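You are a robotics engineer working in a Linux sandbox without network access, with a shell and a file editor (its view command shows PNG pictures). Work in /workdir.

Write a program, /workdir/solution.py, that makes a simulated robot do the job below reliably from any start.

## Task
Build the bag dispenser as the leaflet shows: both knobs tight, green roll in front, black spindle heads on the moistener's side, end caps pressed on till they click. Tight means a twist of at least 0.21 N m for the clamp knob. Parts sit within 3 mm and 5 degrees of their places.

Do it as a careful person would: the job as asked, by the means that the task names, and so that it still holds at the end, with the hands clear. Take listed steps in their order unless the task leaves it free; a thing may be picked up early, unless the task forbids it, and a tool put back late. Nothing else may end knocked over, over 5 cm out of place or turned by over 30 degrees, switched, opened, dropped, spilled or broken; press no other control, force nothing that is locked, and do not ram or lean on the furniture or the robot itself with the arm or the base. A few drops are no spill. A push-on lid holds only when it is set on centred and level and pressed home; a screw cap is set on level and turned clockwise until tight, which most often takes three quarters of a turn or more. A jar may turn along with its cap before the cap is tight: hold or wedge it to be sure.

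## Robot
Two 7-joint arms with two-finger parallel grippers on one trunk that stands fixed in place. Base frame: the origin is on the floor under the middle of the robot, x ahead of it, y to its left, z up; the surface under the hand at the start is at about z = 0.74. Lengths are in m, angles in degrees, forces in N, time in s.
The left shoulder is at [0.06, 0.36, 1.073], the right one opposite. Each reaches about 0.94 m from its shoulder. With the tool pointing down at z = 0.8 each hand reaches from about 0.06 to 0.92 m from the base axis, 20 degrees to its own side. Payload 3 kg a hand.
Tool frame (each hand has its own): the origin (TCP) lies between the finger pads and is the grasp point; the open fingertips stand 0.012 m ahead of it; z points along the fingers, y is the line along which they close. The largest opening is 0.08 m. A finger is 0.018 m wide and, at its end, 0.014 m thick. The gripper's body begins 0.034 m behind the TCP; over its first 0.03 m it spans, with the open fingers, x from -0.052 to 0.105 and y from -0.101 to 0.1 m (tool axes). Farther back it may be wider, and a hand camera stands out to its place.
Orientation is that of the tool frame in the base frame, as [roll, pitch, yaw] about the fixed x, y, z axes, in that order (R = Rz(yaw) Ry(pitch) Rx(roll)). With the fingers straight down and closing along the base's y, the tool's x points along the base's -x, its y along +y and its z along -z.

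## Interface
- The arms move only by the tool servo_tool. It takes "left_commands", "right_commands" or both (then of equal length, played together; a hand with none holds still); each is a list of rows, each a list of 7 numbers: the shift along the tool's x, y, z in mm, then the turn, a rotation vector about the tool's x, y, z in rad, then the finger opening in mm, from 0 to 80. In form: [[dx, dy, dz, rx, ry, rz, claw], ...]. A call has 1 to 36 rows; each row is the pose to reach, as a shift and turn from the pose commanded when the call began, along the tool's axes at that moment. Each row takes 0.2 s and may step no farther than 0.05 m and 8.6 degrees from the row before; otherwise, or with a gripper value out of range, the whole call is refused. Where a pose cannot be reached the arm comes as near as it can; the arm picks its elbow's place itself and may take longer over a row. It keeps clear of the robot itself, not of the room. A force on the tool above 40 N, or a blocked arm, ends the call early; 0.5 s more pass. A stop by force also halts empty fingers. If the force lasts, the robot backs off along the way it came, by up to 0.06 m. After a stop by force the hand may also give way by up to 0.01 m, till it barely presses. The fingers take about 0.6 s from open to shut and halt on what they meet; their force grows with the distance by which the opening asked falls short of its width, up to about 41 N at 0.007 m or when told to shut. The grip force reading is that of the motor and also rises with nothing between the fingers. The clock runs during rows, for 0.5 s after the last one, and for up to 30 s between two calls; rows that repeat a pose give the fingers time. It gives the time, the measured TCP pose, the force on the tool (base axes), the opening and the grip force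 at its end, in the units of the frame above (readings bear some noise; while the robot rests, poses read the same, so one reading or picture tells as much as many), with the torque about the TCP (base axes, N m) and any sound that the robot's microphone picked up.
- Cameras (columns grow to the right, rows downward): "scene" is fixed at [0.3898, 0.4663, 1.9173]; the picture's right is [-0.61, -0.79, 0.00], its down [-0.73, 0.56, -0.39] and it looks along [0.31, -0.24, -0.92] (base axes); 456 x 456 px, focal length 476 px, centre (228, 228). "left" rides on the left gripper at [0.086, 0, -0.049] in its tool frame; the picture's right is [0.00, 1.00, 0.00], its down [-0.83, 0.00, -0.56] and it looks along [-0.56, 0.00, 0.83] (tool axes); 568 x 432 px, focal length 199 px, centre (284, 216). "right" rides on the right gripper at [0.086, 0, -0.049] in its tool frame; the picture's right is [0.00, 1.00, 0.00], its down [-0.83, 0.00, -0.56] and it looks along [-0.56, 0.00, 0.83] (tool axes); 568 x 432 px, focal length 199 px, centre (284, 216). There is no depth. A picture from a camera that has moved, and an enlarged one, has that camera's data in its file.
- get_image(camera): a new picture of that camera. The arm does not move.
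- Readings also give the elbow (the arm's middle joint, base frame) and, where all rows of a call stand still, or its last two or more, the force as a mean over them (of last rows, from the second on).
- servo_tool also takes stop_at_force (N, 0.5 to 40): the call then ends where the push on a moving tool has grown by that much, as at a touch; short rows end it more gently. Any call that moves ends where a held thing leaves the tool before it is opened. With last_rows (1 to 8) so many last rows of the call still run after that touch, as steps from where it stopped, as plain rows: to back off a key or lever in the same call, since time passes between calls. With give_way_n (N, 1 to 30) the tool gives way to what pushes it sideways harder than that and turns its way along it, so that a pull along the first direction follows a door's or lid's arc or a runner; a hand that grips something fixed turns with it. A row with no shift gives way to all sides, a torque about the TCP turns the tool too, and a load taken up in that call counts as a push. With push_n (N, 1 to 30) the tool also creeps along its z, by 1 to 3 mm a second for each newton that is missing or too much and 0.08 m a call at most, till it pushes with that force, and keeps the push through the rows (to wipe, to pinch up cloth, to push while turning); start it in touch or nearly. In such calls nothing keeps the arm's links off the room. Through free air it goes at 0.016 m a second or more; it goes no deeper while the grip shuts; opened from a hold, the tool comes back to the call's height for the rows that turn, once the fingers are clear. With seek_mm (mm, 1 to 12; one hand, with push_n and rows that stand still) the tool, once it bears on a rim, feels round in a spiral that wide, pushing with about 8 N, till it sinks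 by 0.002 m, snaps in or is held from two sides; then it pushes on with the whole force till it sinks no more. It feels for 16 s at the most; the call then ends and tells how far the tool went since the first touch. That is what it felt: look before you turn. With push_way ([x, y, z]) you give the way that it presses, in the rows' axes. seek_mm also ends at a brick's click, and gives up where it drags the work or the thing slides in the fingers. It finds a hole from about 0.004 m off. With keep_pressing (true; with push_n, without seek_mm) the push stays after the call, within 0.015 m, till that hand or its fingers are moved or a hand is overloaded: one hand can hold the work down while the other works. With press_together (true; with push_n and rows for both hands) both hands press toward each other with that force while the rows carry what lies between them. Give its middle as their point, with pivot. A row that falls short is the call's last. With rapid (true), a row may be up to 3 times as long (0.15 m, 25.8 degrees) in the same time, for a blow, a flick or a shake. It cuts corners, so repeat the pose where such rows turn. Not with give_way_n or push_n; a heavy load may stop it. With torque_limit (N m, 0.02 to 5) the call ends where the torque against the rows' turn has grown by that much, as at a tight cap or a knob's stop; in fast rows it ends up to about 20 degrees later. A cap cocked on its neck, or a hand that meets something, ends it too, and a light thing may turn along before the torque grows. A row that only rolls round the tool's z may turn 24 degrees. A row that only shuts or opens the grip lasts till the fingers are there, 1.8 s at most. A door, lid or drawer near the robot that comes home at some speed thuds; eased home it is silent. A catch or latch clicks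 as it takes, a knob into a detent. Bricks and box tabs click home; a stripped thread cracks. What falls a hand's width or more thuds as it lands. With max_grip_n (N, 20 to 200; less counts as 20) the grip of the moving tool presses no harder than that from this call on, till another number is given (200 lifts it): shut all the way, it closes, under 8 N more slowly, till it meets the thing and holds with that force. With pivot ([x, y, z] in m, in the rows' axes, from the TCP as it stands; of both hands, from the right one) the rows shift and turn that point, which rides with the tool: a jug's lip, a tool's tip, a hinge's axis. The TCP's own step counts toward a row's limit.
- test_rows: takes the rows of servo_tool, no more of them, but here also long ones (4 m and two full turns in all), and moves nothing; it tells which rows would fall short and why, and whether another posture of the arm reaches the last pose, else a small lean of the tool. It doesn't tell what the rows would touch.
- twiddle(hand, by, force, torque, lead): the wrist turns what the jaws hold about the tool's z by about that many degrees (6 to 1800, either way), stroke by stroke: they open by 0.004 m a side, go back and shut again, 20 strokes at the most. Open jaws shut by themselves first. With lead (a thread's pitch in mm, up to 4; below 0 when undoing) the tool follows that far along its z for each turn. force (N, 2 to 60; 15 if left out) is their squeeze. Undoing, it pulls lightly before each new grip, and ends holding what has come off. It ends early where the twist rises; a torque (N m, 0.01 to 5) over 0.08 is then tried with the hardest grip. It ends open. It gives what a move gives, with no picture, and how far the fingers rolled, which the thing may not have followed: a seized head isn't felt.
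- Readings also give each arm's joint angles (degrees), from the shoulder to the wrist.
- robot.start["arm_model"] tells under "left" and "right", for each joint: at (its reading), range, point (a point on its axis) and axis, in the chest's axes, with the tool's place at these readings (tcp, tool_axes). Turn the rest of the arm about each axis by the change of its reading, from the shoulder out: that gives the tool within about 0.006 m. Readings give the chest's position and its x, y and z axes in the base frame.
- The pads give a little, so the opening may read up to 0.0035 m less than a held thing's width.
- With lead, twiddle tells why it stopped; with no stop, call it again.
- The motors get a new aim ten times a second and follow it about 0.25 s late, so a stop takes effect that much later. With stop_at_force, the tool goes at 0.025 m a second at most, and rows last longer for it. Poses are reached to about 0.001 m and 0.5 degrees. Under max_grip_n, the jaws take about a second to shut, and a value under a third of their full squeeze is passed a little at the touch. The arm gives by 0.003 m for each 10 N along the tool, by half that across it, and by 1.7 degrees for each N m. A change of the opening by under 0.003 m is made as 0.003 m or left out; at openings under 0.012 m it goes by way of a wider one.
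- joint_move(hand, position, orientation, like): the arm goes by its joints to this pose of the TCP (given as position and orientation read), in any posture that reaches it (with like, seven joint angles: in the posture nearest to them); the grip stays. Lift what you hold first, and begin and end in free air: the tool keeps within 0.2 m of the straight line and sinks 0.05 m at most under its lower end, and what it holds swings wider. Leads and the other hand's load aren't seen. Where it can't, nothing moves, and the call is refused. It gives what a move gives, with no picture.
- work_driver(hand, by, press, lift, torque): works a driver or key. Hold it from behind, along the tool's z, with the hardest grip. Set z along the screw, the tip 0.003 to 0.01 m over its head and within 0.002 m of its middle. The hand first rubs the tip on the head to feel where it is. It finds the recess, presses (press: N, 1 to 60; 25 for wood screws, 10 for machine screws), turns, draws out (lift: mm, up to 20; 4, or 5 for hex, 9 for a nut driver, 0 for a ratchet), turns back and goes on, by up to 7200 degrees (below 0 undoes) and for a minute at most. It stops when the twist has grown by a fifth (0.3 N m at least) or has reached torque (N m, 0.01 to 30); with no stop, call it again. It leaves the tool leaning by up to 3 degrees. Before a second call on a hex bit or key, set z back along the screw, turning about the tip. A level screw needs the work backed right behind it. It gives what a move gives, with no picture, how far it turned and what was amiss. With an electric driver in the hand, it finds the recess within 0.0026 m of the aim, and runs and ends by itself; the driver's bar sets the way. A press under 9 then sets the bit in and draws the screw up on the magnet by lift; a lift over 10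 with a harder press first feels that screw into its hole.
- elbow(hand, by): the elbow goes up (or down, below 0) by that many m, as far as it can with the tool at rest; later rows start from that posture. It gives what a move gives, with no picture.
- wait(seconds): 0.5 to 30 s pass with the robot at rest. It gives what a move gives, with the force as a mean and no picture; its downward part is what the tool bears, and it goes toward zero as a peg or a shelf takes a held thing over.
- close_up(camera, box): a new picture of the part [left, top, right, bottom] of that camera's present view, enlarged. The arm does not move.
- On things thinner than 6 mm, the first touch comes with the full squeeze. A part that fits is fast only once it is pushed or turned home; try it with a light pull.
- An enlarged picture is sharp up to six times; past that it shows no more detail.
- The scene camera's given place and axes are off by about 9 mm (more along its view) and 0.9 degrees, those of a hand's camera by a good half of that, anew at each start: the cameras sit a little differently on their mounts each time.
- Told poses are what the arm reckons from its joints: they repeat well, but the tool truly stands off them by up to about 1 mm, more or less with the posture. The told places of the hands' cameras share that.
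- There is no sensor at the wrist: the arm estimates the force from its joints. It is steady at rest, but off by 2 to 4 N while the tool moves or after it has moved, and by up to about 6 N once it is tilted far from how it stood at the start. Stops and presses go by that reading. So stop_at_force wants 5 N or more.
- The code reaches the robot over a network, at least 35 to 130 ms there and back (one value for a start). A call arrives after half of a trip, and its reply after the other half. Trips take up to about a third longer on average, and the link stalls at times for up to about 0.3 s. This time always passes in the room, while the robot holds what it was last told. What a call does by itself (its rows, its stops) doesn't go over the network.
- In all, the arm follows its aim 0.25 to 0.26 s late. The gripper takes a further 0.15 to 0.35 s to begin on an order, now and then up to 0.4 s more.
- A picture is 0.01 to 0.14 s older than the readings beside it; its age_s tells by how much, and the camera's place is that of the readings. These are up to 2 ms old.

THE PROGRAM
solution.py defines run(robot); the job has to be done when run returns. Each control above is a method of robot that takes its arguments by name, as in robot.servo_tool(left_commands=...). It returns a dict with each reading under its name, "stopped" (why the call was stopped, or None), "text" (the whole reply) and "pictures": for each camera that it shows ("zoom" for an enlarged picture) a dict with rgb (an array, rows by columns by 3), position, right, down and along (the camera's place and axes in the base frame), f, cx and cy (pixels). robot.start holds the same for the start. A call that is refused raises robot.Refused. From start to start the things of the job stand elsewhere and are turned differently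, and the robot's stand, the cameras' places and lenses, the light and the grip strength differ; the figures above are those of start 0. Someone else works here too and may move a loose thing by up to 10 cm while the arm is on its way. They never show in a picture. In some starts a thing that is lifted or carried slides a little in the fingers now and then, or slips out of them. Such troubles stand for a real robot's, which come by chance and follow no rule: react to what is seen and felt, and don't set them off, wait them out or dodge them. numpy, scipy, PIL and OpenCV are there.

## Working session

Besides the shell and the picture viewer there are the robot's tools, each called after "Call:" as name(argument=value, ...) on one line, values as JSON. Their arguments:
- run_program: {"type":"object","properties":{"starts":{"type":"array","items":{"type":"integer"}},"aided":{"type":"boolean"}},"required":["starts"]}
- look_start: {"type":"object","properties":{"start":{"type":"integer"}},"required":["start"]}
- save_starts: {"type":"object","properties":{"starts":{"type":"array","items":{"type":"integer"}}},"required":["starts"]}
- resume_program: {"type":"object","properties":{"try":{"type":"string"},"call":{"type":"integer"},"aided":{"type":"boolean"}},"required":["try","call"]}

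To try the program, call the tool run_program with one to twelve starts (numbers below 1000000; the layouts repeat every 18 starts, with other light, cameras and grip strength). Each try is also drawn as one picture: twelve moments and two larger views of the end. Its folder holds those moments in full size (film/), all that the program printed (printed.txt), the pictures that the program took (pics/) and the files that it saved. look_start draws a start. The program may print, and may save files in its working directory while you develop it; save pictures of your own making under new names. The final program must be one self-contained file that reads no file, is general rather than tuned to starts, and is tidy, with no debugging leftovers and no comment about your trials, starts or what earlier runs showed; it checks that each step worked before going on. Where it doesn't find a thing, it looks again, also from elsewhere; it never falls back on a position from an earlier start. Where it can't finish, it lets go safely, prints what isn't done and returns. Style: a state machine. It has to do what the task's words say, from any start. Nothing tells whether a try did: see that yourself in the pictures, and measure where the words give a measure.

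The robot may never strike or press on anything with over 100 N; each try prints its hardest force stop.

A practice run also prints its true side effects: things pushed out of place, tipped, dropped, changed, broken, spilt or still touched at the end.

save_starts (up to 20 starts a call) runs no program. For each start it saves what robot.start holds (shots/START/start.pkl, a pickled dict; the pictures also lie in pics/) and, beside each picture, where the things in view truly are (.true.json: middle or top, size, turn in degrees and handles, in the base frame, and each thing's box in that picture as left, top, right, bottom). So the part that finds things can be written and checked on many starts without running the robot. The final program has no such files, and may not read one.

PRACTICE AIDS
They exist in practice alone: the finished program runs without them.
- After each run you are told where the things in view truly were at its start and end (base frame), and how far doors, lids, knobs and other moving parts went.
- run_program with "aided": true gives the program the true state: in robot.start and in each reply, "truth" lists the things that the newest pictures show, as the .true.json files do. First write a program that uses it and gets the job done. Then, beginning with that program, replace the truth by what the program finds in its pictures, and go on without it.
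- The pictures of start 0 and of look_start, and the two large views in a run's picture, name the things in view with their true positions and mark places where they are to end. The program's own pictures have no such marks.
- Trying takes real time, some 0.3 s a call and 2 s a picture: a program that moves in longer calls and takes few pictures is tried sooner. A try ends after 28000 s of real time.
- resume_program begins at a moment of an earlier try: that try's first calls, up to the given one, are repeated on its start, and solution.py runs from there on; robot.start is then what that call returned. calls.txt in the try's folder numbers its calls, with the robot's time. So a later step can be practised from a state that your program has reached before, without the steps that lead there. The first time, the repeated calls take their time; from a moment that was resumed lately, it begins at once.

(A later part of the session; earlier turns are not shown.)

```bash
cd /workdir && ls && wc -l src/*.py
```

```text
build.py
cs.py
dev
devlib.py
ed.py
exp1.py
exp2.py
exp3.py
exp4.py
exp5.py
g1.py
g2.py
g3.py
geomfit.py
kin.py
kin2.py
lg.sh
mont.py
off.py
old
pics
pl.py
runs
shots
show.py
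solution.py
src
start0
t1.py
t10.py
t11.py
t12.py
t2.py
t3.py
t4.py
t5.py
t6.py
t7.py
t8.py
t9.py
tmp
vw.py
    95 src/a_core.py
   317 src/b_shape.py
   413 src/c_vision.py
   167 src/d_arm.py
   288 src/e_world.py
   346 src/f_handling.py
   190 src/g_base.py
   309 src/h_build.py
   147 src/i_job.py
  2272 total
```

```bash
cd /workdir && cat src/h_build.py
```

```text
# ---------------------------------------------------------------- putting the parts together

PITCH, SWING, TIGHT = 1.25, 15.0, 0.21
GIVE, FINGER_PLAY = 0.3 * MM, 5.0


class Assembler(Hauler):
    block_home = None

    def sight(self, arm, spot, radius=0.05, part=None):
        """Measures a part or the load against the base, in a whole picture and a close one of a spot on the base."""
        self.base.move_to(flat(*self.base.pose[:2, 3], heading(self.base.pose[:3, 0])))
        views = [arm.look(), arm.look(apply(self.base.pose, np.array(spot) * MM), radius)]
        parts = [self.base] + [other for other in (part or arm.load,) if other]
        before = [part.pose for part in parts]
        fit(parts, views, self.things, ROUGH[2:] + FINE[2:], ASTRAY if part else AS_SEEN)
        log('   sight', *[f'{p.kind.name} {p.support:.2f} {D(inv(b) @ p.pose)}' for p, b in zip(parts, before)])  # DEV
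        for part in parts:
            if part.support < SURE:
                raise Lost(part)

    def line_up(self, arm, place, like, offset, spot, radius=0.05):
        """Brings the load to an offset from its place on the base; gives the tool pose at the place itself."""
        for _ in range(3):
            self.sight(arm, spot, radius)
            tool = self.tool_for(arm, self.base.pose @ place, like)
            if gap(tool, like)[1] > 15 or self.room(arm, tool, arm.opening, [arm.load, arm.other.load]) < -1.5 * MM:
                raise Trouble(f"the {arm.load.kind.name} sits awry in the fingers")
            goal = shifted(tool, self.base.pose[:3, :3] @ offset)
            distance = gap(arm.pose, goal)[0]
            arm.move(goal, step=0.008)
            arm.settle(goal)
            if distance < 1.5 * MM:
                break
        return tool

    def seat(self, arm, place, like, entry, spot, slack=1.2 * MM):
        """Lowers the load into its place on the base, where it begins to engage at a height of entry."""
        self.visit(arm, shifted(self.tool_for(arm, self.base.pose @ place, like), (entry + 0.018) * Z))
        for _ in range(3):
            tool = self.line_up(arm, place, like, (entry + 3 * MM) * Z, spot)
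            arm.feel(tool[:3, 3] - arm.pose[:3, 3] - 3 * MM * Z, 8)
            log('   short', (arm.pose[:3, 3] - tool[:3, 3]) / MM)  # DEV
            if arm.pose[2, 3] - tool[2, 3] > slack:
                arm.play([arm.pose] * 4, push_n=10, seek_mm=3, push_way=(-arm.pose[2, :3]).tolist())
                log('   short', (arm.pose[:3, 3] - tool[:3, 3]) / MM)  # DEV
            if arm.pose[2, 3] - tool[2, 3] < slack:
                return
            arm.move(shifted(tool, (entry + 0.006) * Z), step=0.005)
        raise Trouble(f"the {arm.load.kind.name} does not go into its place")

    def leave(self, arm, place, spot):
        """Lets go of a seated part and looks whether it has stayed in its place."""
        part = arm.load
        self.release(arm)
        part.pose = self.base.pose @ place
        self.sight(arm, spot, part=part)
        log('   left', part.kind.name, self.offset(part, place) / MM)  # DEV
        if np.linalg.norm(self.offset(part, place)) > 4 * MM:
            raise Trouble(f"the {part.kind.name} has not stayed in its place")
        self.mount(part, place)
        return part

    def fetch(self, kind, place, **wishes):
        """Takes up a loose part of a kind so that it can go to a place on the base."""
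        target = self.base.pose @ place
        parts = sorted(self.loose(kind), key=lambda part: gap(part.pose, target)[0])
        planners = [functools.partial(self.choose, part, target, **wishes) for part in parts]
        for _ in range(5):
            for part, planner in zip(parts, planners):
                plan = upright(part) and self.take(part, planner)
                if plan:
                    return part, plan
            plan = self.bring(parts[0], target, planners[0])
            if plan:
                return parts[0], plan
        raise Trouble(f"no hand can bring a {kind.name} to its place")

    def outward(self, side, lean=-90.0, aside=-1.0):
        """A test of whether a tool has its camera toward one end of the base, and leans and stands that way."""
        away, middle = side * self.base.pose[:3, 0], self.base.pose[:3, 3]
        return lambda tool: (unit(tool[:2, 0]) @ away[:2] > 0.9 and abs(tool[2, 1]) < 0.1
                             and -tool[:3, 2] @ away >= math.sin(math.radians(lean)) and (tool[:3, 3] - middle) @ away > aside)

    def hand_for(self, side):
        return self.right if side > 0 else self.left

    def fit_cheek(self, side):
        place, spot = cheek_place(side), (side * 100, 0, 20)
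        _, plan = self.fetch(CHEEK, place)
        self.seat(plan.arm, place, plan.place, 0.02, spot)
        self.leave(plan.arm, place, spot)

    def start_knob(self, side):
        arm, place = self.hand_for(side), knob_place(side) @ drawn(0, 0, THREAD)
        _, plan = self.fetch(KNOB, place, arms=[arm], needs=self.outward(side))
        self.seat(arm, place, plan.place, 0.008, (side * STUD, 0, 25), 1.5 * MM)
        return self.leave(arm, place, (side * STUD, 0, 25))

    def over_knob(self, side):
        return self.stud_tool(self.base.pose, side, 90 + 90 * side, 50)

    def wind(self, arm, home):
        """Five short strokes, since the cheek leaves the hand no room for long ones; gives the last one's twist."""
        stroke = [(-SWING, 37), (-SWING, 0), (0, 0), (SWING, 0), (SWING, 0), (SWING, 37), (0, 37)]
        arm.move(home)
        rows = [[0, 0, 0, 0, 0, math.radians(turn), claw] for turn, claw in (5 * stroke)[:-2]]
        stopped = arm.call("servo_tool", **{arm.name + "_commands": rows})["stopped"]
        gripped, width = arm.torque[2], arm.opening
        arm.set_claw(37)
        if stopped or width < 0.024:
            raise Trouble("a knob cannot be turned")
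        return gripped - arm.torque[2]

    def inspect(self, arm, part, place, spot, radius=0.04):
        """Measures by how much a mounted part is off its place, along the axes of the base."""
        self.base.riders.remove(part)
        try:
            self.sight(arm, spot, radius, part)
        finally:
            self.base.riders.append(part)
        return self.offset(part, place)

    def tighten(self, knob, side):
        """Winds a knob down until it is on its seat and holds against the twist, or sinks no more."""
        arm, place, spot = self.hand_for(side), knob_place(side), (side * STUD, 0, 30)
        self.visit(arm, shifted(self.over_knob(side), 0.03 * Z), 42)
        heights, twists = [self.inspect(arm, knob, place, spot)[2] / MM], []
        while len(twists) < 26:
            for _ in range(int(np.clip(heights[-1] / PITCH * 2.4, 1, 3))):
                twists.append(self.wind(arm, self.over_knob(side)))
            heights.append(self.inspect(arm, knob, place, spot)[2] / MM)
            log('   wound', np.array(heights), np.array(twists))  # DEV
            holds = len(twists) > 2 and max(twists[-3:]) > TIGHT and np.median(twists[-3:]) > TIGHT / 2
            stalled = len(heights) > 4 and heights[-5] - heights[-1] < 0.6
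            if heights[-1] < 0.8 and (holds or stalled):
                knob.pose = self.base.pose @ place
                return arm.move(self.over_knob(side), shifted(self.over_knob(side), 0.06 * Z), step=0.015)
        raise Trouble("a knob does not come tight")

    def hold_roll(self, kind, y):
        arm, place = self.left, drawn(0, y, AXIS + 1)
        _, plan = self.fetch(kind, place, arms=[arm], needs=self.outward(-1, 10, 0.015))
        self.visit(arm, shifted(self.tool_for(arm, self.base.pose @ place, plan.place), 0.075 * Z))
        tool = self.line_up(arm, place, plan.place, 0.066 * Z, (-WALL, y, 80))
        arm.move(tool, step=0.01)
        arm.settle(tool, 0.5 * MM)

    def thread(self, place, like):
        """Pushes the spindle in the right hand through both cheeks.

        Its tip is measured beside the hole, where the plain cheek lies behind it.
        """
        arm, along, y = self.right, self.base.pose[:3, 0], place[1, 3] / MM
        beside = np.array([0.153, math.copysign(0.016, y), 0])
        self.visit(arm, shifted(self.tool_for(arm, self.base.pose @ place, like), self.base.pose[:3, :3] @ (beside + 0.01 * X)))
        for _ in range(3):
            tool = self.line_up(arm, place, like, beside, (WALL, 1.2 * y, AXIS), 0.035)
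            ready = shifted(tool, 0.152 * along)
            arm.move(ready, step=0.008)
            arm.settle(ready)
            for force in (7, 9, 11):
                if not arm.feel(tool[:3, 3] + 0.005 * along - arm.pose[:3, 3], force, 4.5 * MM)["stopped"]:
                    if self.measure(arm, arm.load) and self.offset(arm.load, place)[0] < 0.012:
                        return arm.feel(-(self.offset(arm.load, place)[0] + 2 * MM) * along, 7)
                    break
            arm.move(shifted(ready, 0.005 * along), step=0.008)
        raise Trouble("a spindle does not go through")

    def hang_roll(self, kind, y):
        """The left hand holds a roll between the cheeks while the right hand pushes a spindle through it."""
        self.hold_roll(kind, y)
        roll = self.left.load
        spindle, plan = self.fetch(SPINDLE, spindle_place(y), arms=[self.right], needs=self.outward(1, 10))
        self.thread(spindle_place(y), plan.place)
        self.mount(spindle, spindle_place(y))
        self.mount(roll, roll_place(y))
        self.release(self.right)
        self.release(self.left)

    def centre_roll(self, roll, y):
        """Slides a roll along its spindle to the middle between the cheeks."""
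        arm = self.left
        over = lambda x, z: self.base.pose @ posture(np.array([x, y, z]) * MM, 0)
        self.visit(arm, over(0, AXIS + 70), 60)
        for _ in range(4):
            miss = self.inspect(arm, roll, roll_place(y), (-WALL / 2, y, AXIS + 20), 0.06)[0] / MM
            if abs(miss) < 1.5:
                return
            arm.move(over(miss, AXIS + 6), step=0.01)
            arm.set_claw(0)
            arm.move(over(0, AXIS + 7), step=0.002)
            arm.set_claw(60)
            roll.pose = self.base.pose @ roll_place(y)
            arm.move(over(0, AXIS + 70), step=0.015)
        raise Trouble(f"the {roll.kind.name} does not stay in the middle")

    def back_up(self, side, y, end):
        """Brings a hand's shut fingers up against one end of a spindle."""
        arm = self.hand_for(side)
        behind = lambda rise: self.base.pose @ posture(np.array([side * (end + 15), y, AXIS + 2 + rise]) * MM, 90 + 90 * side)
        arm.set_claw(0)
        self.travel(arm, behind(30))
        self.sight(arm, (side * WALL, y, AXIS))
        arm.move(behind(0), step=0.01)
        arm.feel(-side * 0.009 * self.base.pose[:3, 0], 6)

    def set_cap(self, y):
        """Slips a cap over the tip of a spindle, while the right hand keeps the spindle from backing out."""
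        arm, place, along = self.left, cap_place(y), self.base.pose[:3, 0]
        cap, plan = self.fetch(CAP, place, arms=[arm], needs=self.outward(-1))
        self.back_up(1, y, HEAD_END)
        self.travel(arm, shifted(self.tool_for(arm, self.base.pose @ place, plan.place), -0.03 * along))
        for _ in range(3):
            self.line_up(arm, place, plan.place, -0.019 * X, (-75, y, AXIS), 0.035)
            arm.feel(0.02 * along, 7)
            log('   cap', self.offset(cap, place) / MM)  # DEV
            if self.offset(cap, place)[0] > -4.5 * MM:
                return self.leave(arm, place @ drawn(-CAP_SNAP - 1, 0, 0), (-75, y, AXIS))
            arm.move(shifted(arm.pose, -0.018 * along), step=0.005)
        raise Trouble("a cap does not go over its spindle")

    def squeeze(self):
        """Both hands press toward each other, harder and harder, until a cap is heard to snap home."""
        for force in (8, 14, 19, 23, 26, 29, 32, 34, 36, 38, 40, 44, 50):
            shifts = [GIVE * (arm.force + arm.side * force * self.base.pose[:3, 0]) for arm in self.arms]
            reply = self.left.call("servo_tool", **{arm.name + "_commands": arm.rows([shifted(arm.pose, shift)] * 3, arm.pose)
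                                                    for arm, shift in zip(self.arms, shifts)})
            log('   squeeze', force, self.left.force, self.right.force, (inv(self.base.pose) @ self.left.pose)[:3, 3] / MM, (inv(self.base.pose) @ self.right.pose)[:3, 3] / MM)  # DEV
            snapped = any(sound in str(reply.get("heard")) for sound in ("snap", "click"))
            if snapped or reply["stopped"]:
                break
        for _ in range(2):
            shifts = [GIVE * arm.force - arm.side * 2 * MM * self.base.pose[:3, 0] for arm in self.arms]
            self.left.call("servo_tool", **{arm.name + "_commands": arm.rows([shifted(arm.pose, shift)] * 3, arm.pose)
                                            for arm, shift in zip(self.arms, shifts)})
        return snapped

    def press_cap(self, cap, y):
        """Presses a cap home between the shut fingers of both hands."""
        if gap(self.right.pose, self.base.pose @ spindle_place(y))[0] > 0.035:
            self.back_up(1, y, HEAD_END)
        self.back_up(-1, y, CAP_END + CAP_SNAP)
        snapped = self.squeeze()
        for arm in self.arms:
            arm.move(shifted(arm.pose, 0.04 * Z), step=0.015)
        miss = self.inspect(self.left, cap, cap_place(y), (-75, y, AXIS))[0] / MM
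        log('   cap', snapped, miss)  # DEV
        if not snapped and miss < -CAP_SNAP:
            raise Trouble("a cap does not click home")

    def slide_block(self, y, z, by):
        """Sets open fingers side by side at a place on the plate block and moves them straight across its length."""
        block = self.block

        def tool(lean, ahead=0.0):
            return block.pose @ posture(np.array([0, y + ahead, z]) * MM, 90, (lean, 0, 0))

        options = [(max(arm.strain(tool(lean)), arm.strain(tool(lean, by))) + lean / 400, arm, lean)
                   for arm in self.arms for lean in (14, 20, 26, 32, 38) if self.room(arm, tool(lean), 0.08) > 1 * MM]
        if not options:
            raise Trouble("no hand can get at the plate block")
        _, arm, lean = min(options, key=lambda option: option[0])
        self.visit(arm, tool(lean) @ drawn(0, 0, -HOVER / MM), 80)
        if not self.measure(arm, block, ROUGH):
            raise Lost(block)
        self.block_home = block.pose if self.block_home is None else self.block_home
        start, end, eased = tool(lean), tool(lean, by), tool(lean, by - math.copysign(4, by))
        log('slide', by, lean, P(start))  # DEV
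        arm.move(start, step=0.01)
        arm.move(end, step=0.006)
        arm.move(eased, eased @ drawn(0, 0, -HOVER / MM), step=0.012)
        block.move_to(block.pose @ drawn(0, by - math.copysign(FINGER_PLAY, by), 0))
        if not self.measure(arm, block, (9, 7) + ROUGH):
            raise Lost(block)

    def draw_near(self, plate, place):
        """Hooks behind the tongue bar and draws the block nearer, if a plate in it is out of easy reach."""
        block, stands = self.block, self.block.pose
        for way in range(0, 160 if plate in block.riders else 0, 10):
            block.move_to(stands @ drawn(0, -way, 0))
            plan = self.choose(plate, self.base.pose @ place)
            block.move_to(stands)
            if plan and plan.arm.strain(plan.pick) < (0.6 if way else 0.85):
                if way:
                    self.slide_block(-9, 38, -way - FINGER_PLAY)
                return

    def push_back(self):
        """Pushes the block back to where it stood before it was drawn near."""
        for _ in range(3):
            way = 0 if self.block_home is None else (inv(self.block.pose) @ self.block_home)[1, 3] / MM
            if way < 15:
                return
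            self.slide_block(-68, 19, way + FINGER_PLAY)
        raise Trouble("the plate block does not go back to its place")

    def fit_plate(self, kind, side):
        _, plan = self.fetch(kind, plate_place(side))
        spot = math.copysign(WALL, plan.place[:3, 0] @ self.base.pose[:3, 0]), side * NOTCH, 90
        self.seat(plan.arm, plate_place(side), plan.place, 0.027, spot, 4 * MM)
        self.leave(plan.arm, plate_place(side), spot)

    def fit_moistener(self):
        _, plan = self.fetch(MOISTENER, MOISTENER_PLACE)
        self.seat(plan.arm, MOISTENER_PLACE, plan.place, 0.007, (*RING, 14))
        self.leave(plan.arm, MOISTENER_PLACE, (*RING, 14))
```

```bash
cd /workdir && cat src/a_core.py src/d_arm.py src/e_world.py
```

```text
"""Builds the bag dispenser of the leaflet with two arms.

The parts are found by colour, measured by fitting edge models to the hand cameras' pictures,
and put together by a state machine in which every step is checked before the next one begins.
Lengths are in metres and angles in degrees; the part drawings are in millimetres.
"""
import collections
import enum
import functools
import heapq
import itertools
import math

import cv2
import numpy as np
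from scipy.spatial.transform import Rotation

MM = 0.001
TABLE = 0.74
HANDS = ("left", "right")
X, Y, Z = np.eye(3)
CLOUD_STEP = 0.006
FAR = 0.02


# ---------------------------------------------------------------- geometry

def rot(axis, degrees):
    return Rotation.from_rotvec(np.asarray(axis, float) * np.radians(degrees)).as_matrix()


def frame(position=(0, 0, 0), axes=np.eye(3)):
    pose = np.eye(4)
    pose[:3, :3], pose[:3, 3] = axes, position
    return pose


def inv(pose):
    return frame(-pose[:3, :3].T @ pose[:3, 3], pose[:3, :3].T)


def apply(pose, points):
    return np.asarray(points, float) @ pose[:3, :3].T + pose[:3, 3]


def shifted(pose, shift):
    return frame(pose[:3, 3] + shift, pose[:3, :3])


def twist(values):
    return frame(values[:3], Rotation.from_rotvec(values[3:]).as_matrix())


def untwist(pose):
    return np.r_[pose[:3, 3], Rotation.from_matrix(pose[:3, :3]).as_rotvec()]


def gap(a, b):
    """Distance and angle between two poses."""
    change = untwist(inv(a) @ b)
    return np.linalg.norm(change[:3]), np.degrees(np.linalg.norm(change[3:]))


def unit(vector):
    return vector / (np.linalg.norm(vector, axis=-1, keepdims=True) + 1e-12)


def wrap(degrees, period=360.0):
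    return (degrees + period / 2) % period - period / 2


def heading(vector):
    return np.degrees(np.arctan2(vector[1], vector[0]))


def flat(x, y, yaw, z=TABLE):
    return frame((x, y, z), rot(Z, yaw))


def drawn(x, y, z, yaw=0.0):
    """A pose given in the millimetres of a drawing."""
    return flat(x * MM, y * MM, yaw, z * MM)


def circle(axis, count):
    """Unit vectors all round an axis."""
    first = unit(np.cross(axis, Z if abs(axis[2]) < 0.9 else X))
    angle = np.linspace(0, 2 * np.pi, count, endpoint=False)[:, None]
    return np.cos(angle) * first + np.sin(angle) * np.cross(axis, first)


def shares(length, step):
    """Evenly spread fractions of a length, without its ends, as a column."""
    count = int(length / step + 0.6)
    return (np.arange(count)[:, None] + 1) / (count + 1)


# ---------------------------------------------------------------- arms

DOWN = np.diag([-1.0, 1.0, -1.0])
MOUNT = frame((0.086, 0, -0.0492), Rotation.from_euler("ZYX", [90, 0, -34.22], degrees=True).as_matrix())
WRIST_BACK, WRIST_ASIDE, STRETCH, HALF_TURN = 0.207, 0.088, 0.712, 154.0
LEFT_THE_TOOL = "left the tool"


class Trouble(Exception):
    """A step has not worked out."""


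class Lost(Trouble):
    def __init__(self, part):
        super().__init__(f"the {part.kind.name} is not where it was thought to be")
        part.doubted = True


def posture(position, turn, lean=(0, 0, 0)):
    """A tool pose: pointing down, turned about the vertical, then leant by a rotation vector in degrees."""
    return frame(position, Rotation.from_rotvec(np.radians(lean)).as_matrix() @ rot(Z, turn) @ DOWN)


def lean_of(pose):
    return unit(np.cross(-Z, pose[:3, 2])) * np.degrees(np.arccos(np.clip(-pose[2, 2], -1, 1)))


class Arm:
    def __init__(self, robot, name):
        self.robot, self.name = robot, name
        self.side = 1 if name == "left" else -1
        self.shoulder = np.array([0.06, 0.36 * self.side, 1.073])
        self.other = None
        self.mount, self.table_tone = MOUNT, None
        self.load = self.width = self.pose = None
        self.read(robot.start)
        self.claw = min(self.opening / MM, 80.0)

    def read(self, reply):
        axes = Rotation.from_euler("xyz", reply[self.name + "_orientation"], degrees=True).as_matrix()
        before, self.pose = self.pose, frame(reply[self.name + "_position"], axes)
        self.opening = reply[self.name + "_gripper_width"]
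        self.force = np.array(reply[self.name + "_contact_force"])
        self.torque = np.array(reply[self.name + "_torque"])
        if self.load:
            self.load.move_to(self.pose @ inv(before) @ self.load.pose)

    def call(self, control, **arguments):
        try:
            reply = getattr(self.robot, control)(**arguments)
        except self.robot.Refused as refusal:
            raise Trouble(f"{control} was refused: {refusal}") from refusal
        self.read(reply)
        self.other.read(reply)
        for arm in (self, self.other):
            arm.mind_load(reply["stopped"] or "")
        return reply

    def mind_load(self, stopped):
        part, gone = self.load, LEFT_THE_TOOL in stopped and f"{self.other.name} hand" not in stopped
        if part and not self.claw and (gone or self.opening < self.width - 2.5 * MM):
            log('   SLIP', part.kind.name, stopped, self.opening, P(part.pose))  # DEV
            self.width = self.opening
            part.doubted = True
            if gone or self.opening < 2 * MM:
                self.let_go()
            raise Trouble(f"the {part.kind.name} has slipped in the fingers")

    def true_up(self, aside):
        """Corrects the camera's mount for seeing what is between the fingers off to one side, and leaves its far view as it is."""
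        far = frame((0, 0, 0.3))
        self.mount = self.mount @ far @ frame(axes=rot(Y, np.degrees(aside / 0.2))) @ inv(far)
        self.load.pose = shifted(self.load.pose, -aside * self.pose[:3, 1])

    def let_go(self):
        if self.load:
            self.load.holder, self.load = None, None

    def hand(self, opening=None):
        return draw_hand(round((self.opening if opening is None else opening) / MM), True)

    def middle_turn(self, pose):
        return heading(pose[:3, 3] - self.shoulder) - 45 * self.side

    def turn_of(self, pose):
        """The tool's turn about the vertical, counted so that it does not jump within the wrist's range."""
        upright = Rotation.from_rotvec(-np.radians(lean_of(pose))).as_matrix() @ pose[:3, :3]
        return self.middle_turn(pose) + wrap(heading(-upright[:, 0]) - self.middle_turn(pose))

    def strain(self, pose):
        """How near a pose is to the limits of the arm; it is in reach below 1."""
        fingers = pose[:3, 2]
        flange = pose[:3, 3] - WRIST_BACK * fingers - self.shoulder
        wrist = flange - WRIST_ASIDE * unit(flange - (flange @ fingers) * fingers)
        turn = abs(self.turn_of(pose) - self.middle_turn(pose)) + max(0.0, np.linalg.norm(lean_of(pose)) - 30)
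        return max(1 + (np.linalg.norm(wrist) - STRETCH) / 0.04, 1 + (turn - HALF_TURN) / 30, 0)

    def between(self, start, goal, step=0.03, swing=6.5):
        """Poses from start to goal that begin and end gently and turn the way that the wrist can."""
        first, last = (np.r_[pose[:3, 3], self.turn_of(pose), lean_of(pose)] for pose in (start, goal))
        change = last - first
        needed = max(np.linalg.norm(change[:3]) / step, np.linalg.norm(change[3:]) / swing)
        speeds = np.ones(int(needed) + 2)
        speeds[[0, -1]] = 0.5
        rows = first + np.cumsum(speeds)[:, None] / speeds.sum() * change
        return [posture(row[:3], row[3], row[4:]) for row in rows]

    def rows(self, poses, origin):
        twists = [untwist(inv(origin) @ pose) for pose in poses]
        return [[*(values[:3] / MM).tolist(), *values[3:].tolist(), float(self.claw)] for values in twists]

    def play(self, poses, origin=None, **options):
        """Runs through poses, counted from where the hand is or was last told to be; gives the last reply."""
        origin = self.pose if origin is None else origin
        while True:
            angles = [gap(origin, pose)[1] for pose in poses[:36]]
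            count = next((k for k, angle in enumerate(angles) if angle > 165), len(angles))
            reply = self.call("servo_tool", **{self.name + "_commands": self.rows(poses[:count], origin)}, **options)
            origin, poses = poses[count - 1], poses[count:]
            if reply["stopped"] or not poses:
                return reply

    def move(self, *goals, step=0.03):
        """Goes through free air."""
        for _ in range(2):
            corners = (self.pose, *goals)
            reply = self.play([pose for a, b in zip(corners, goals) for pose in self.between(a, b, step)])
            distance, angle = gap(self.pose, goals[-1])
            if not reply["stopped"] and distance < 0.005 and angle < 3:
                return
            log('   missed', D(inv(goals[-1]) @ self.pose), reply['text'].splitlines()[-1])  # DEV
            if LEFT_THE_TOOL not in (reply["stopped"] or ""):
                if reply["stopped"] or distance > 0.015 or angle > 6:
                    break
                goals = goals[-1:]
        raise Trouble(f"the {self.name} hand did not get there: {reply['stopped'] or 'out of reach'}")

    def settle(self, goal, within=0.25 * MM):
        """Takes out what a move has left over."""
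        for _ in range(3):
            distance, angle = gap(self.pose, goal)
            if distance < within and angle < 0.2:
                break
            self.move(goal)

    def feel(self, shift, force, step=1.5 * MM):
        """Goes straight on slowly and stops at a touch; gives the reply."""
        count = int(np.linalg.norm(shift) / step) + 1
        return self.play([shifted(self.pose, shift * (k + 1) / count) for k in range(count)], stop_at_force=force)

    def set_claw(self, claw):
        self.claw = float(np.clip(claw, 0, 80))
        return self.play([self.pose] * 3)

    def look(self, centre=None, radius=0.0):
        """A whole picture, or an enlarged one that holds a ball about a point."""
        if centre is None:
            return View(self, self.robot.get_image(camera=self.name)["pictures"][self.name])
        local = apply(inv(self.pose @ self.mount), centre)
        half_size = np.array([284.0, 216.0])
        scale = 199 / max(local[2], 0.02)
        half = half_size * np.clip(scale * radius / half_size[1], 1 / 6, 1)
        middle = np.clip(half_size + scale * local[:2], half, 2 * half_size - half)
        box = [*(middle - half).tolist(), *(middle + half).tolist()]
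        return View(self, self.robot.close_up(camera=self.name, box=box)["pictures"]["zoom"])


# ---------------------------------------------------------------- the parts' places on the base

KNOB_SEAT, THREAD = BASE_TOP + FOOT_TOP, 7.0
AXIS, HEAD_END, CAP_END, CAP_SNAP = BASE_TOP + HOLE[1], 85.0, 87.0, 2.3
MOISTENER_PLACE = drawn(*RING, BASE_TOP)


def cheek_place(side):
    return drawn(side * WALL, 0, BASE_TOP, 90 - 90 * side)


def knob_place(side):
    return drawn(side * STUD, 0, KNOB_SEAT)


def roll_place(y):
    return drawn(0, y, AXIS - 4)


def spindle_place(y):
    return drawn(HEAD_END - 20, y, AXIS, 180)


def cap_place(y):
    return drawn(10 - CAP_END, y, AXIS - 0.7)


def plate_place(side):
    return drawn(0, side * NOTCH, BASE_TOP + NOTCH_FLOOR - LAP)


ROLLS = ((RED_ROLL, HOLE[0]), (GREEN_ROLL, -HOLE[0]))
PLATES = ((NOTICE, 1), (TONGUE, -1))
PLACES = ([(kind, place(side)) for kind, place in ((CHEEK, cheek_place), (KNOB, knob_place)) for side in (1, -1)]
          + [entry for roll, y in ROLLS for entry in ((roll, roll_place(y)), (SPINDLE, spindle_place(y)), (CAP, cap_place(y)))]
          + [(kind, plate_place(side)) for kind, side in PLATES] + [(MOISTENER, MOISTENER_PLACE)])
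LAID_IN = (CHEEK, NOTICE, TONGUE, MOISTENER)
WAYS_IN = {KNOB: Z * THREAD, CAP: X * -5.0, SPINDLE: X * -6.0}


# ---------------------------------------------------------------- the table and what stands on it

STOCK = ((BASE, 1), (LEAFLET, 1), (CHEEK, 2), (RED_ROLL, 1), (GREEN_ROLL, 1), (FULL_REST, 1), (FULL_BLOCK, 1),
         (MOISTENER, 1), (KNOB, 2), (CAP, 2))
MOVABLES = ((CHEEK, 2), (RED_ROLL, 1), (GREEN_ROLL, 1), (MOISTENER, 1), (REST, 1), (SPINDLE, 2), (KNOB, 2), (CAP, 2),
            (NOTICE, 1), (TONGUE, 1))
SLOTS = {NOTICE: drawn(0, SLOT, SLOT_FLOOR), TONGUE: drawn(0, -SLOT, SLOT_FLOOR)}
SURVEY = ((0.66, 0.46, 0), (0.74, 0.38, 140), (0.72, 0.20, 20), (0.66, 0.06, 75))
SURVEY_MIDDLE, SURVEY_HEIGHT = 0.1, 0.98
SURE = 0.3


class World:
    """What is known of the things on the table, and how the hands get about between them."""

    def __init__(self, robot):
        self.left, self.right = self.arms = [Arm(robot, name) for name in HANDS]
        self.left.other, self.right.other = self.right, self.left
        self.things = []
        self.base = self.block = self.top = None

    def all_of(self, kind):
        return [thing for thing in self.things if thing.kind is kind]

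    def loose(self, kind):
        return [thing for thing in self.all_of(kind) if thing not in self.base.riders]

    def offset(self, part, place):
        """By how much a part is off its place, along the axes of the base."""
        return (inv(self.base.pose) @ part.pose)[:3, 3] - place[:3, 3]

    def fitted(self, kind, place):
        return next((part for part in self.base.riders
                     if part.kind is kind and np.linalg.norm(self.offset(part, place)) < 0.012), None)

    def mount(self, part, place):
        if part.holder:
            part.holder.let_go()
        part.pose, part.doubted = self.base.pose @ place, False
        self.base.riders.append(part)

    def tour(self, shift=0.0):
        """Pictures of the whole table from both hands."""
        views = []
        for arm in (self.right, self.left):
            self.park(arm.other)
            for x, aside, turn in SURVEY:
                place = (x - shift, SURVEY_MIDDLE + arm.side * (aside + shift), SURVEY_HEIGHT)
                self.travel(arm, posture(place, -turn * arm.side))
                views.append(arm.look())
        return views

    def take_stock(self, views):
        """Finds every thing and the true places of the cameras; gives the kinds that were not all found."""
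        for arm in self.arms:
            arm.mount, arm.table_tone = MOUNT, table_tone([view for view in views if view.arm is arm])
        fit(Overview(views).find(BASE, 1, []), views, [], (8, 6, 5, 4, 3, 2, 2), arms=self.arms)
        overview = Overview(views)
        self.top, self.things = overview.top, []
        for kind, count in STOCK:
            self.things += overview.find(kind, count, self.things)
        missing = [kind for kind, count in STOCK if len(self.all_of(kind)) < count]
        if not missing:
            parts = [thing for thing in self.things if thing.kind is not LEAFLET]
            fit(parts, views, self.things, (3, 2, 1.5, 1.5), arms=self.arms)
            self.base = self.all_of(BASE)[0]
            self.unpack(*self.all_of(FULL_REST), *self.all_of(FULL_BLOCK))
        return missing

    def unpack(self, rest, block):
        """Tells apart the holders and what they hold."""
        self.block = Part(BLOCK, block.pose)
        self.block.riders = [Part(kind, block.pose @ slot) for kind, slot in SLOTS.items()]
        self.things = [thing for thing in self.things if thing not in (rest, block)] + [self.block, *self.block.riders]
        self.things += [Part(REST, rest.pose)] + [Part(SPINDLE, rest.pose @ drawn(*cradle)) for cradle in CRADLES]

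    def retake_stock(self, views):
        """Looks whether the things are still where they were, and searches for the others; gives the kinds not found."""
        overview, carriers = Overview(views, self.top), (self.base, self.block)
        for carrier in carriers:
            carrier.riders = [rider for rider in carrier.riders if not rider.doubted]
        carried = [thing for carrier in carriers for thing in (carrier, *carrier.riders)]
        others = [thing for thing in self.things if thing not in carried and thing.kind is not LEAFLET]
        self.things = self.all_of(LEAFLET) + carried
        missing = [carrier.kind for carrier in carriers if not self.follow(carrier, overview)]
        for thing in others:
            before = thing.pose
            fit([thing], views, self.things + [other for other in others if not other.doubted])
            if not thing.doubted and thing.support >= SURE and gap(before, thing.pose)[0] < 0.005:
                self.things.append(thing)
        for (kind, place), thing in itertools.product(PLACES, others):
            if thing.kind is kind and thing not in self.things and not self.fitted(kind, place):
                self.reclaim(thing, place, views)
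        for kind, count in MOVABLES:
            if not self.search(views, kind, count, [thing.pose for thing in others if thing.kind is kind]):
                missing.append(kind)
        return missing

    def follow(self, carrier, overview):
        """Finds the base or the block where it was, or where it has been moved to."""
        before, others = carrier.pose, [thing for thing in self.things if thing is not carrier and thing not in carrier.riders]
        kind = FULL_BLOCK if carrier is self.block and len(carrier.riders) > 1 else carrier.kind
        poses = [min(guess.pose, guess.pose @ drawn(0, 0, 0, 180), key=lambda pose: gap(before, pose)[1])
                 for guess in overview.find(kind, 1, others)]
        fit_best(carrier, [before] + poses, overview.views, others, ROUGH, ON_TABLE)
        if carrier.support < SURE:
            carrier.move_to(before)
        return carrier.support >= SURE

    def reclaim(self, part, place, views):
        """Looks whether a missing part is in a place on the base, or on its way into it, and then counts it as mounted."""
        before, way = part.pose, WAYS_IN.get(part.kind)
        places = [place] if way is None else [place @ drawn(*share * way) for share in np.linspace(0, 1, 8)]
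        poses = [self.base.pose @ place for place in places]
        fit_best(part, poses[::3], views, self.things, FINE, ASTRAY)
        if part.support >= SURE / 2:
            views = self.look_round(part)
            fit([self.base], views, self.things + [part], FINE, AS_SEEN)
            fit_best(part, poses, views, self.things, ROUGH[3:] + FINE[2:], ASTRAY)
            place = min(places, key=lambda place: np.linalg.norm(self.offset(part, place)))
            log('   reclaim', part.kind.name, part.support, self.offset(part, place) / MM)  # DEV
            if part.support >= SURE and np.linalg.norm(self.offset(part, place)) < (2.5 * MM if part.kind in LAID_IN else 5 * MM):
                self.things.append(part)
                return self.mount(part, place)
        part.pose = before

    def search(self, views, kind, count, hints):
        """Makes up the number of a kind, from the table upward; tells whether all are found."""
        hints = hints + [self.block.pose @ SLOTS[kind]] if kind in SLOTS else hints
        overview = Overview(views, self.top, list(self.things))
        for lift in (0.0, 0.02, 0.05, 0.09):
            short = count - len(self.all_of(kind))
            for guess in overview.find(kind, short + 1, self.things, hints, lift) if short else ():
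                if len(self.all_of(kind)) < count and self.examine(guess):
                    self.things.append(guess)
            hints = []
        return len(self.all_of(kind)) == count

    def examine(self, part):
        """Finds out from close by how a part lies; tells whether it is there."""
        views, ways, pose = self.look_round(part), part.kind.rests + part.kind.falls, part.pose
        if part.shape.radius < 0.04:
            poses = [part.turned(rot(Z, yaw) @ rest[:3, :3]) for rest, yaws in ways for yaw in yaws]
        else:
            poses = [part.turned(pose[:3, :3] @ rot(X, angle)) for angle in ((0, 8, -8, 180) if part.kind in SLOTS else (0,))]
        fit_best(part, poses, views, self.things, ROUGH + FINE[3:], TUMBLED)
        log('   examine', part.kind.name, round(part.support, 2), P(part.pose))  # DEV
        found = part.support >= SURE and not any(part.overlaps(thing) for thing in self.things)
        if found:
            self.settle(part, 2.5 * MM, 7)
        return found

    def settle(self, part, distance, angle):
        """Takes a part to be in its slot, or in one of its rests on the table, if it is nearly so."""
        if part.kind in SLOTS and self.in_slot(part):
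            part.pose = flat(*part.pose[:2, 3], heading(part.pose[:3, 0]), TABLE + SLOT_FLOOR * MM)
            self.block.riders.append(part)
            return
        spot = min((part.lying(rest) for rest, _ in part.kind.rests + part.kind.falls), key=lambda spot: gap(part.pose, spot) @ np.array([2000, 1]))
        if np.all(np.array(gap(part.pose, spot)) < (distance, angle)):
            part.pose = spot

    def in_slot(self, plate):
        x, y, z = (inv(self.block.pose) @ plate.pose)[:3, 3] / MM
        return abs(x) < 6 and abs(abs(y) - SLOT) < 3 and abs(z - SLOT_FLOOR) < 3 and plate.pose[2, 2] > 0.96

    def distance(self, shape, pose, skip=()):
        """How far a shape at a pose keeps from every thing, up to FAR."""
        middle = apply(pose, shape.middle)
        return min([clearance(shape, pose, thing.shape, thing.pose) for thing in self.things if thing not in skip
                    and np.linalg.norm(thing.middle - middle) < shape.radius + thing.shape.radius + FAR], default=FAR)

    def room(self, arm, tool, opening, skip=()):
        """How far a hand at a pose keeps from the things and the table."""
        hand = arm.hand(opening)
        return min(self.distance(hand, tool, skip), apply(tool, hand.cloud)[:, 2].min() - TABLE + 2 * MM)

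    def room_laden(self, arm, tool):
        room = self.room(arm, tool, max(arm.opening, arm.claw * MM), [arm.load])
        if arm.load:
            pose = tool @ inv(arm.pose) @ arm.load.pose
            height = apply(pose, arm.load.shape.cloud)[:, 2].min() - TABLE
            room = min(room, height, self.distance(arm.load.shape, pose, [arm.load]))
        return room

    def travel(self, arm, goal, claw=None):
        """Takes a hand and its load to a pose, as high over the things between as it has to be."""
        arm.claw = arm.claw if claw is None else min(claw, 80.0)
        ends = arm.pose, goal
        wanted = [min(0.012, self.room_laden(arm, end) - 1 * MM) for end in ends]
        for height in max(end[2, 3] for end in ends) + np.arange(0, 0.2, 0.02):
            up, over = (shifted(end, (height - end[2, 3]) * Z) for end in ends)
            crossing = arm.between(up, over, 0.015, 6)
            needs = [min(0.012, *(room + np.linalg.norm(pose[:3, 3] - end[:3, 3]) / 4 for room, end in zip(wanted, ends)))
                     for pose in crossing]
            if all(self.room_laden(arm, pose) >= need for pose, need in zip(crossing, needs)):
                break
        arm.move(*[pose for pose, end in ((up, arm.pose), (over, goal)) if gap(pose, end)[0] > 2 * MM], goal)

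    def park(self, arm):
        goal = posture((0.48, 0.52 * arm.side, 1.03), 0)
        if gap(arm.pose, goal)[0] > 0.02:
            self.travel(arm, goal)

    def visit(self, arm, goal, claw=None):
        """Travels, once the other hand is out of the way."""
        nearest = min(arm.side * (pose[1, 3] - arm.other.pose[1, 3]) for pose in (arm.pose, goal))
        if nearest < 0.36 and not arm.other.load:
            self.park(arm.other)
        self.travel(arm, goal, claw)

    def look_round(self, part):
        """Close pictures of a part from up to three sides."""
        options = []
        for arm, lean in itertools.product(self.arms, (0, 15, 30)):
            outward = unit((part.middle - arm.shoulder) * (1, 1, 0))
            turns = arm.middle_turn(part.pose) + np.array([-110, 0, 110])
            tools = [[posture(part.middle, turn, lean * np.cross(outward, Z)) @ drawn(0, 0, -back - 0.6 * part.shape.radius / MM)
                      for back in (75, 105, 135, 165)] for turn in turns]
            tools = [next((tool for tool in row if arm.strain(tool) < 0.85 and self.room(arm, tool, 0.08) > 0.015), None) for row in tools]
            options.append((arm, [tool for tool in tools if tool is not None], lean / 100 + gap(frame(arm.shoulder), part.pose)[0]))
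        arm, tools, _ = min(options, key=lambda option: option[2] - len(option[1]))
        views = []
        for tool in tools:
            self.visit(arm, tool, 80)
            views.append(arm.look(part.middle, 1.1 * part.shape.radius + 0.015))
        return views

    def measure(self, arm, part, spreads=ROUGH[2:] + FINE[2:], play=ON_TABLE):
        """Looks closely at a part from where the hand is; tells whether it is there.

        An end cap looks much alike from all sides, and a plate leans either way in its slot, so each way is tried.
        """
        before, view = part.pose, arm.look(part.middle, 1.1 * part.shape.radius + 0.008)
        slotted, poses = part in self.block.riders, [before]
        if slotted:
            play, poses = ANY_WAY, [before @ frame(axes=rot(X, angle)) for angle in np.arange(-10, 11, 2.5)]
        elif part.kind is CAP:
            axis, angles = (before[:3, 2], (0, 180)) if part.holder else (Z, CLOCK)
            poses = [part.turned(rot(axis, angle) @ before[:3, :3]) for angle in angles]
        fit_best(part, poses, [view], self.things, spreads, play)
        if slotted:
            part.pose = flat(*part.pose[:2, 3], heading(part.pose[:3, 0]), before[2, 3])
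        if part.support < SURE:
            part.move_to(before)
        return part.support >= SURE
```

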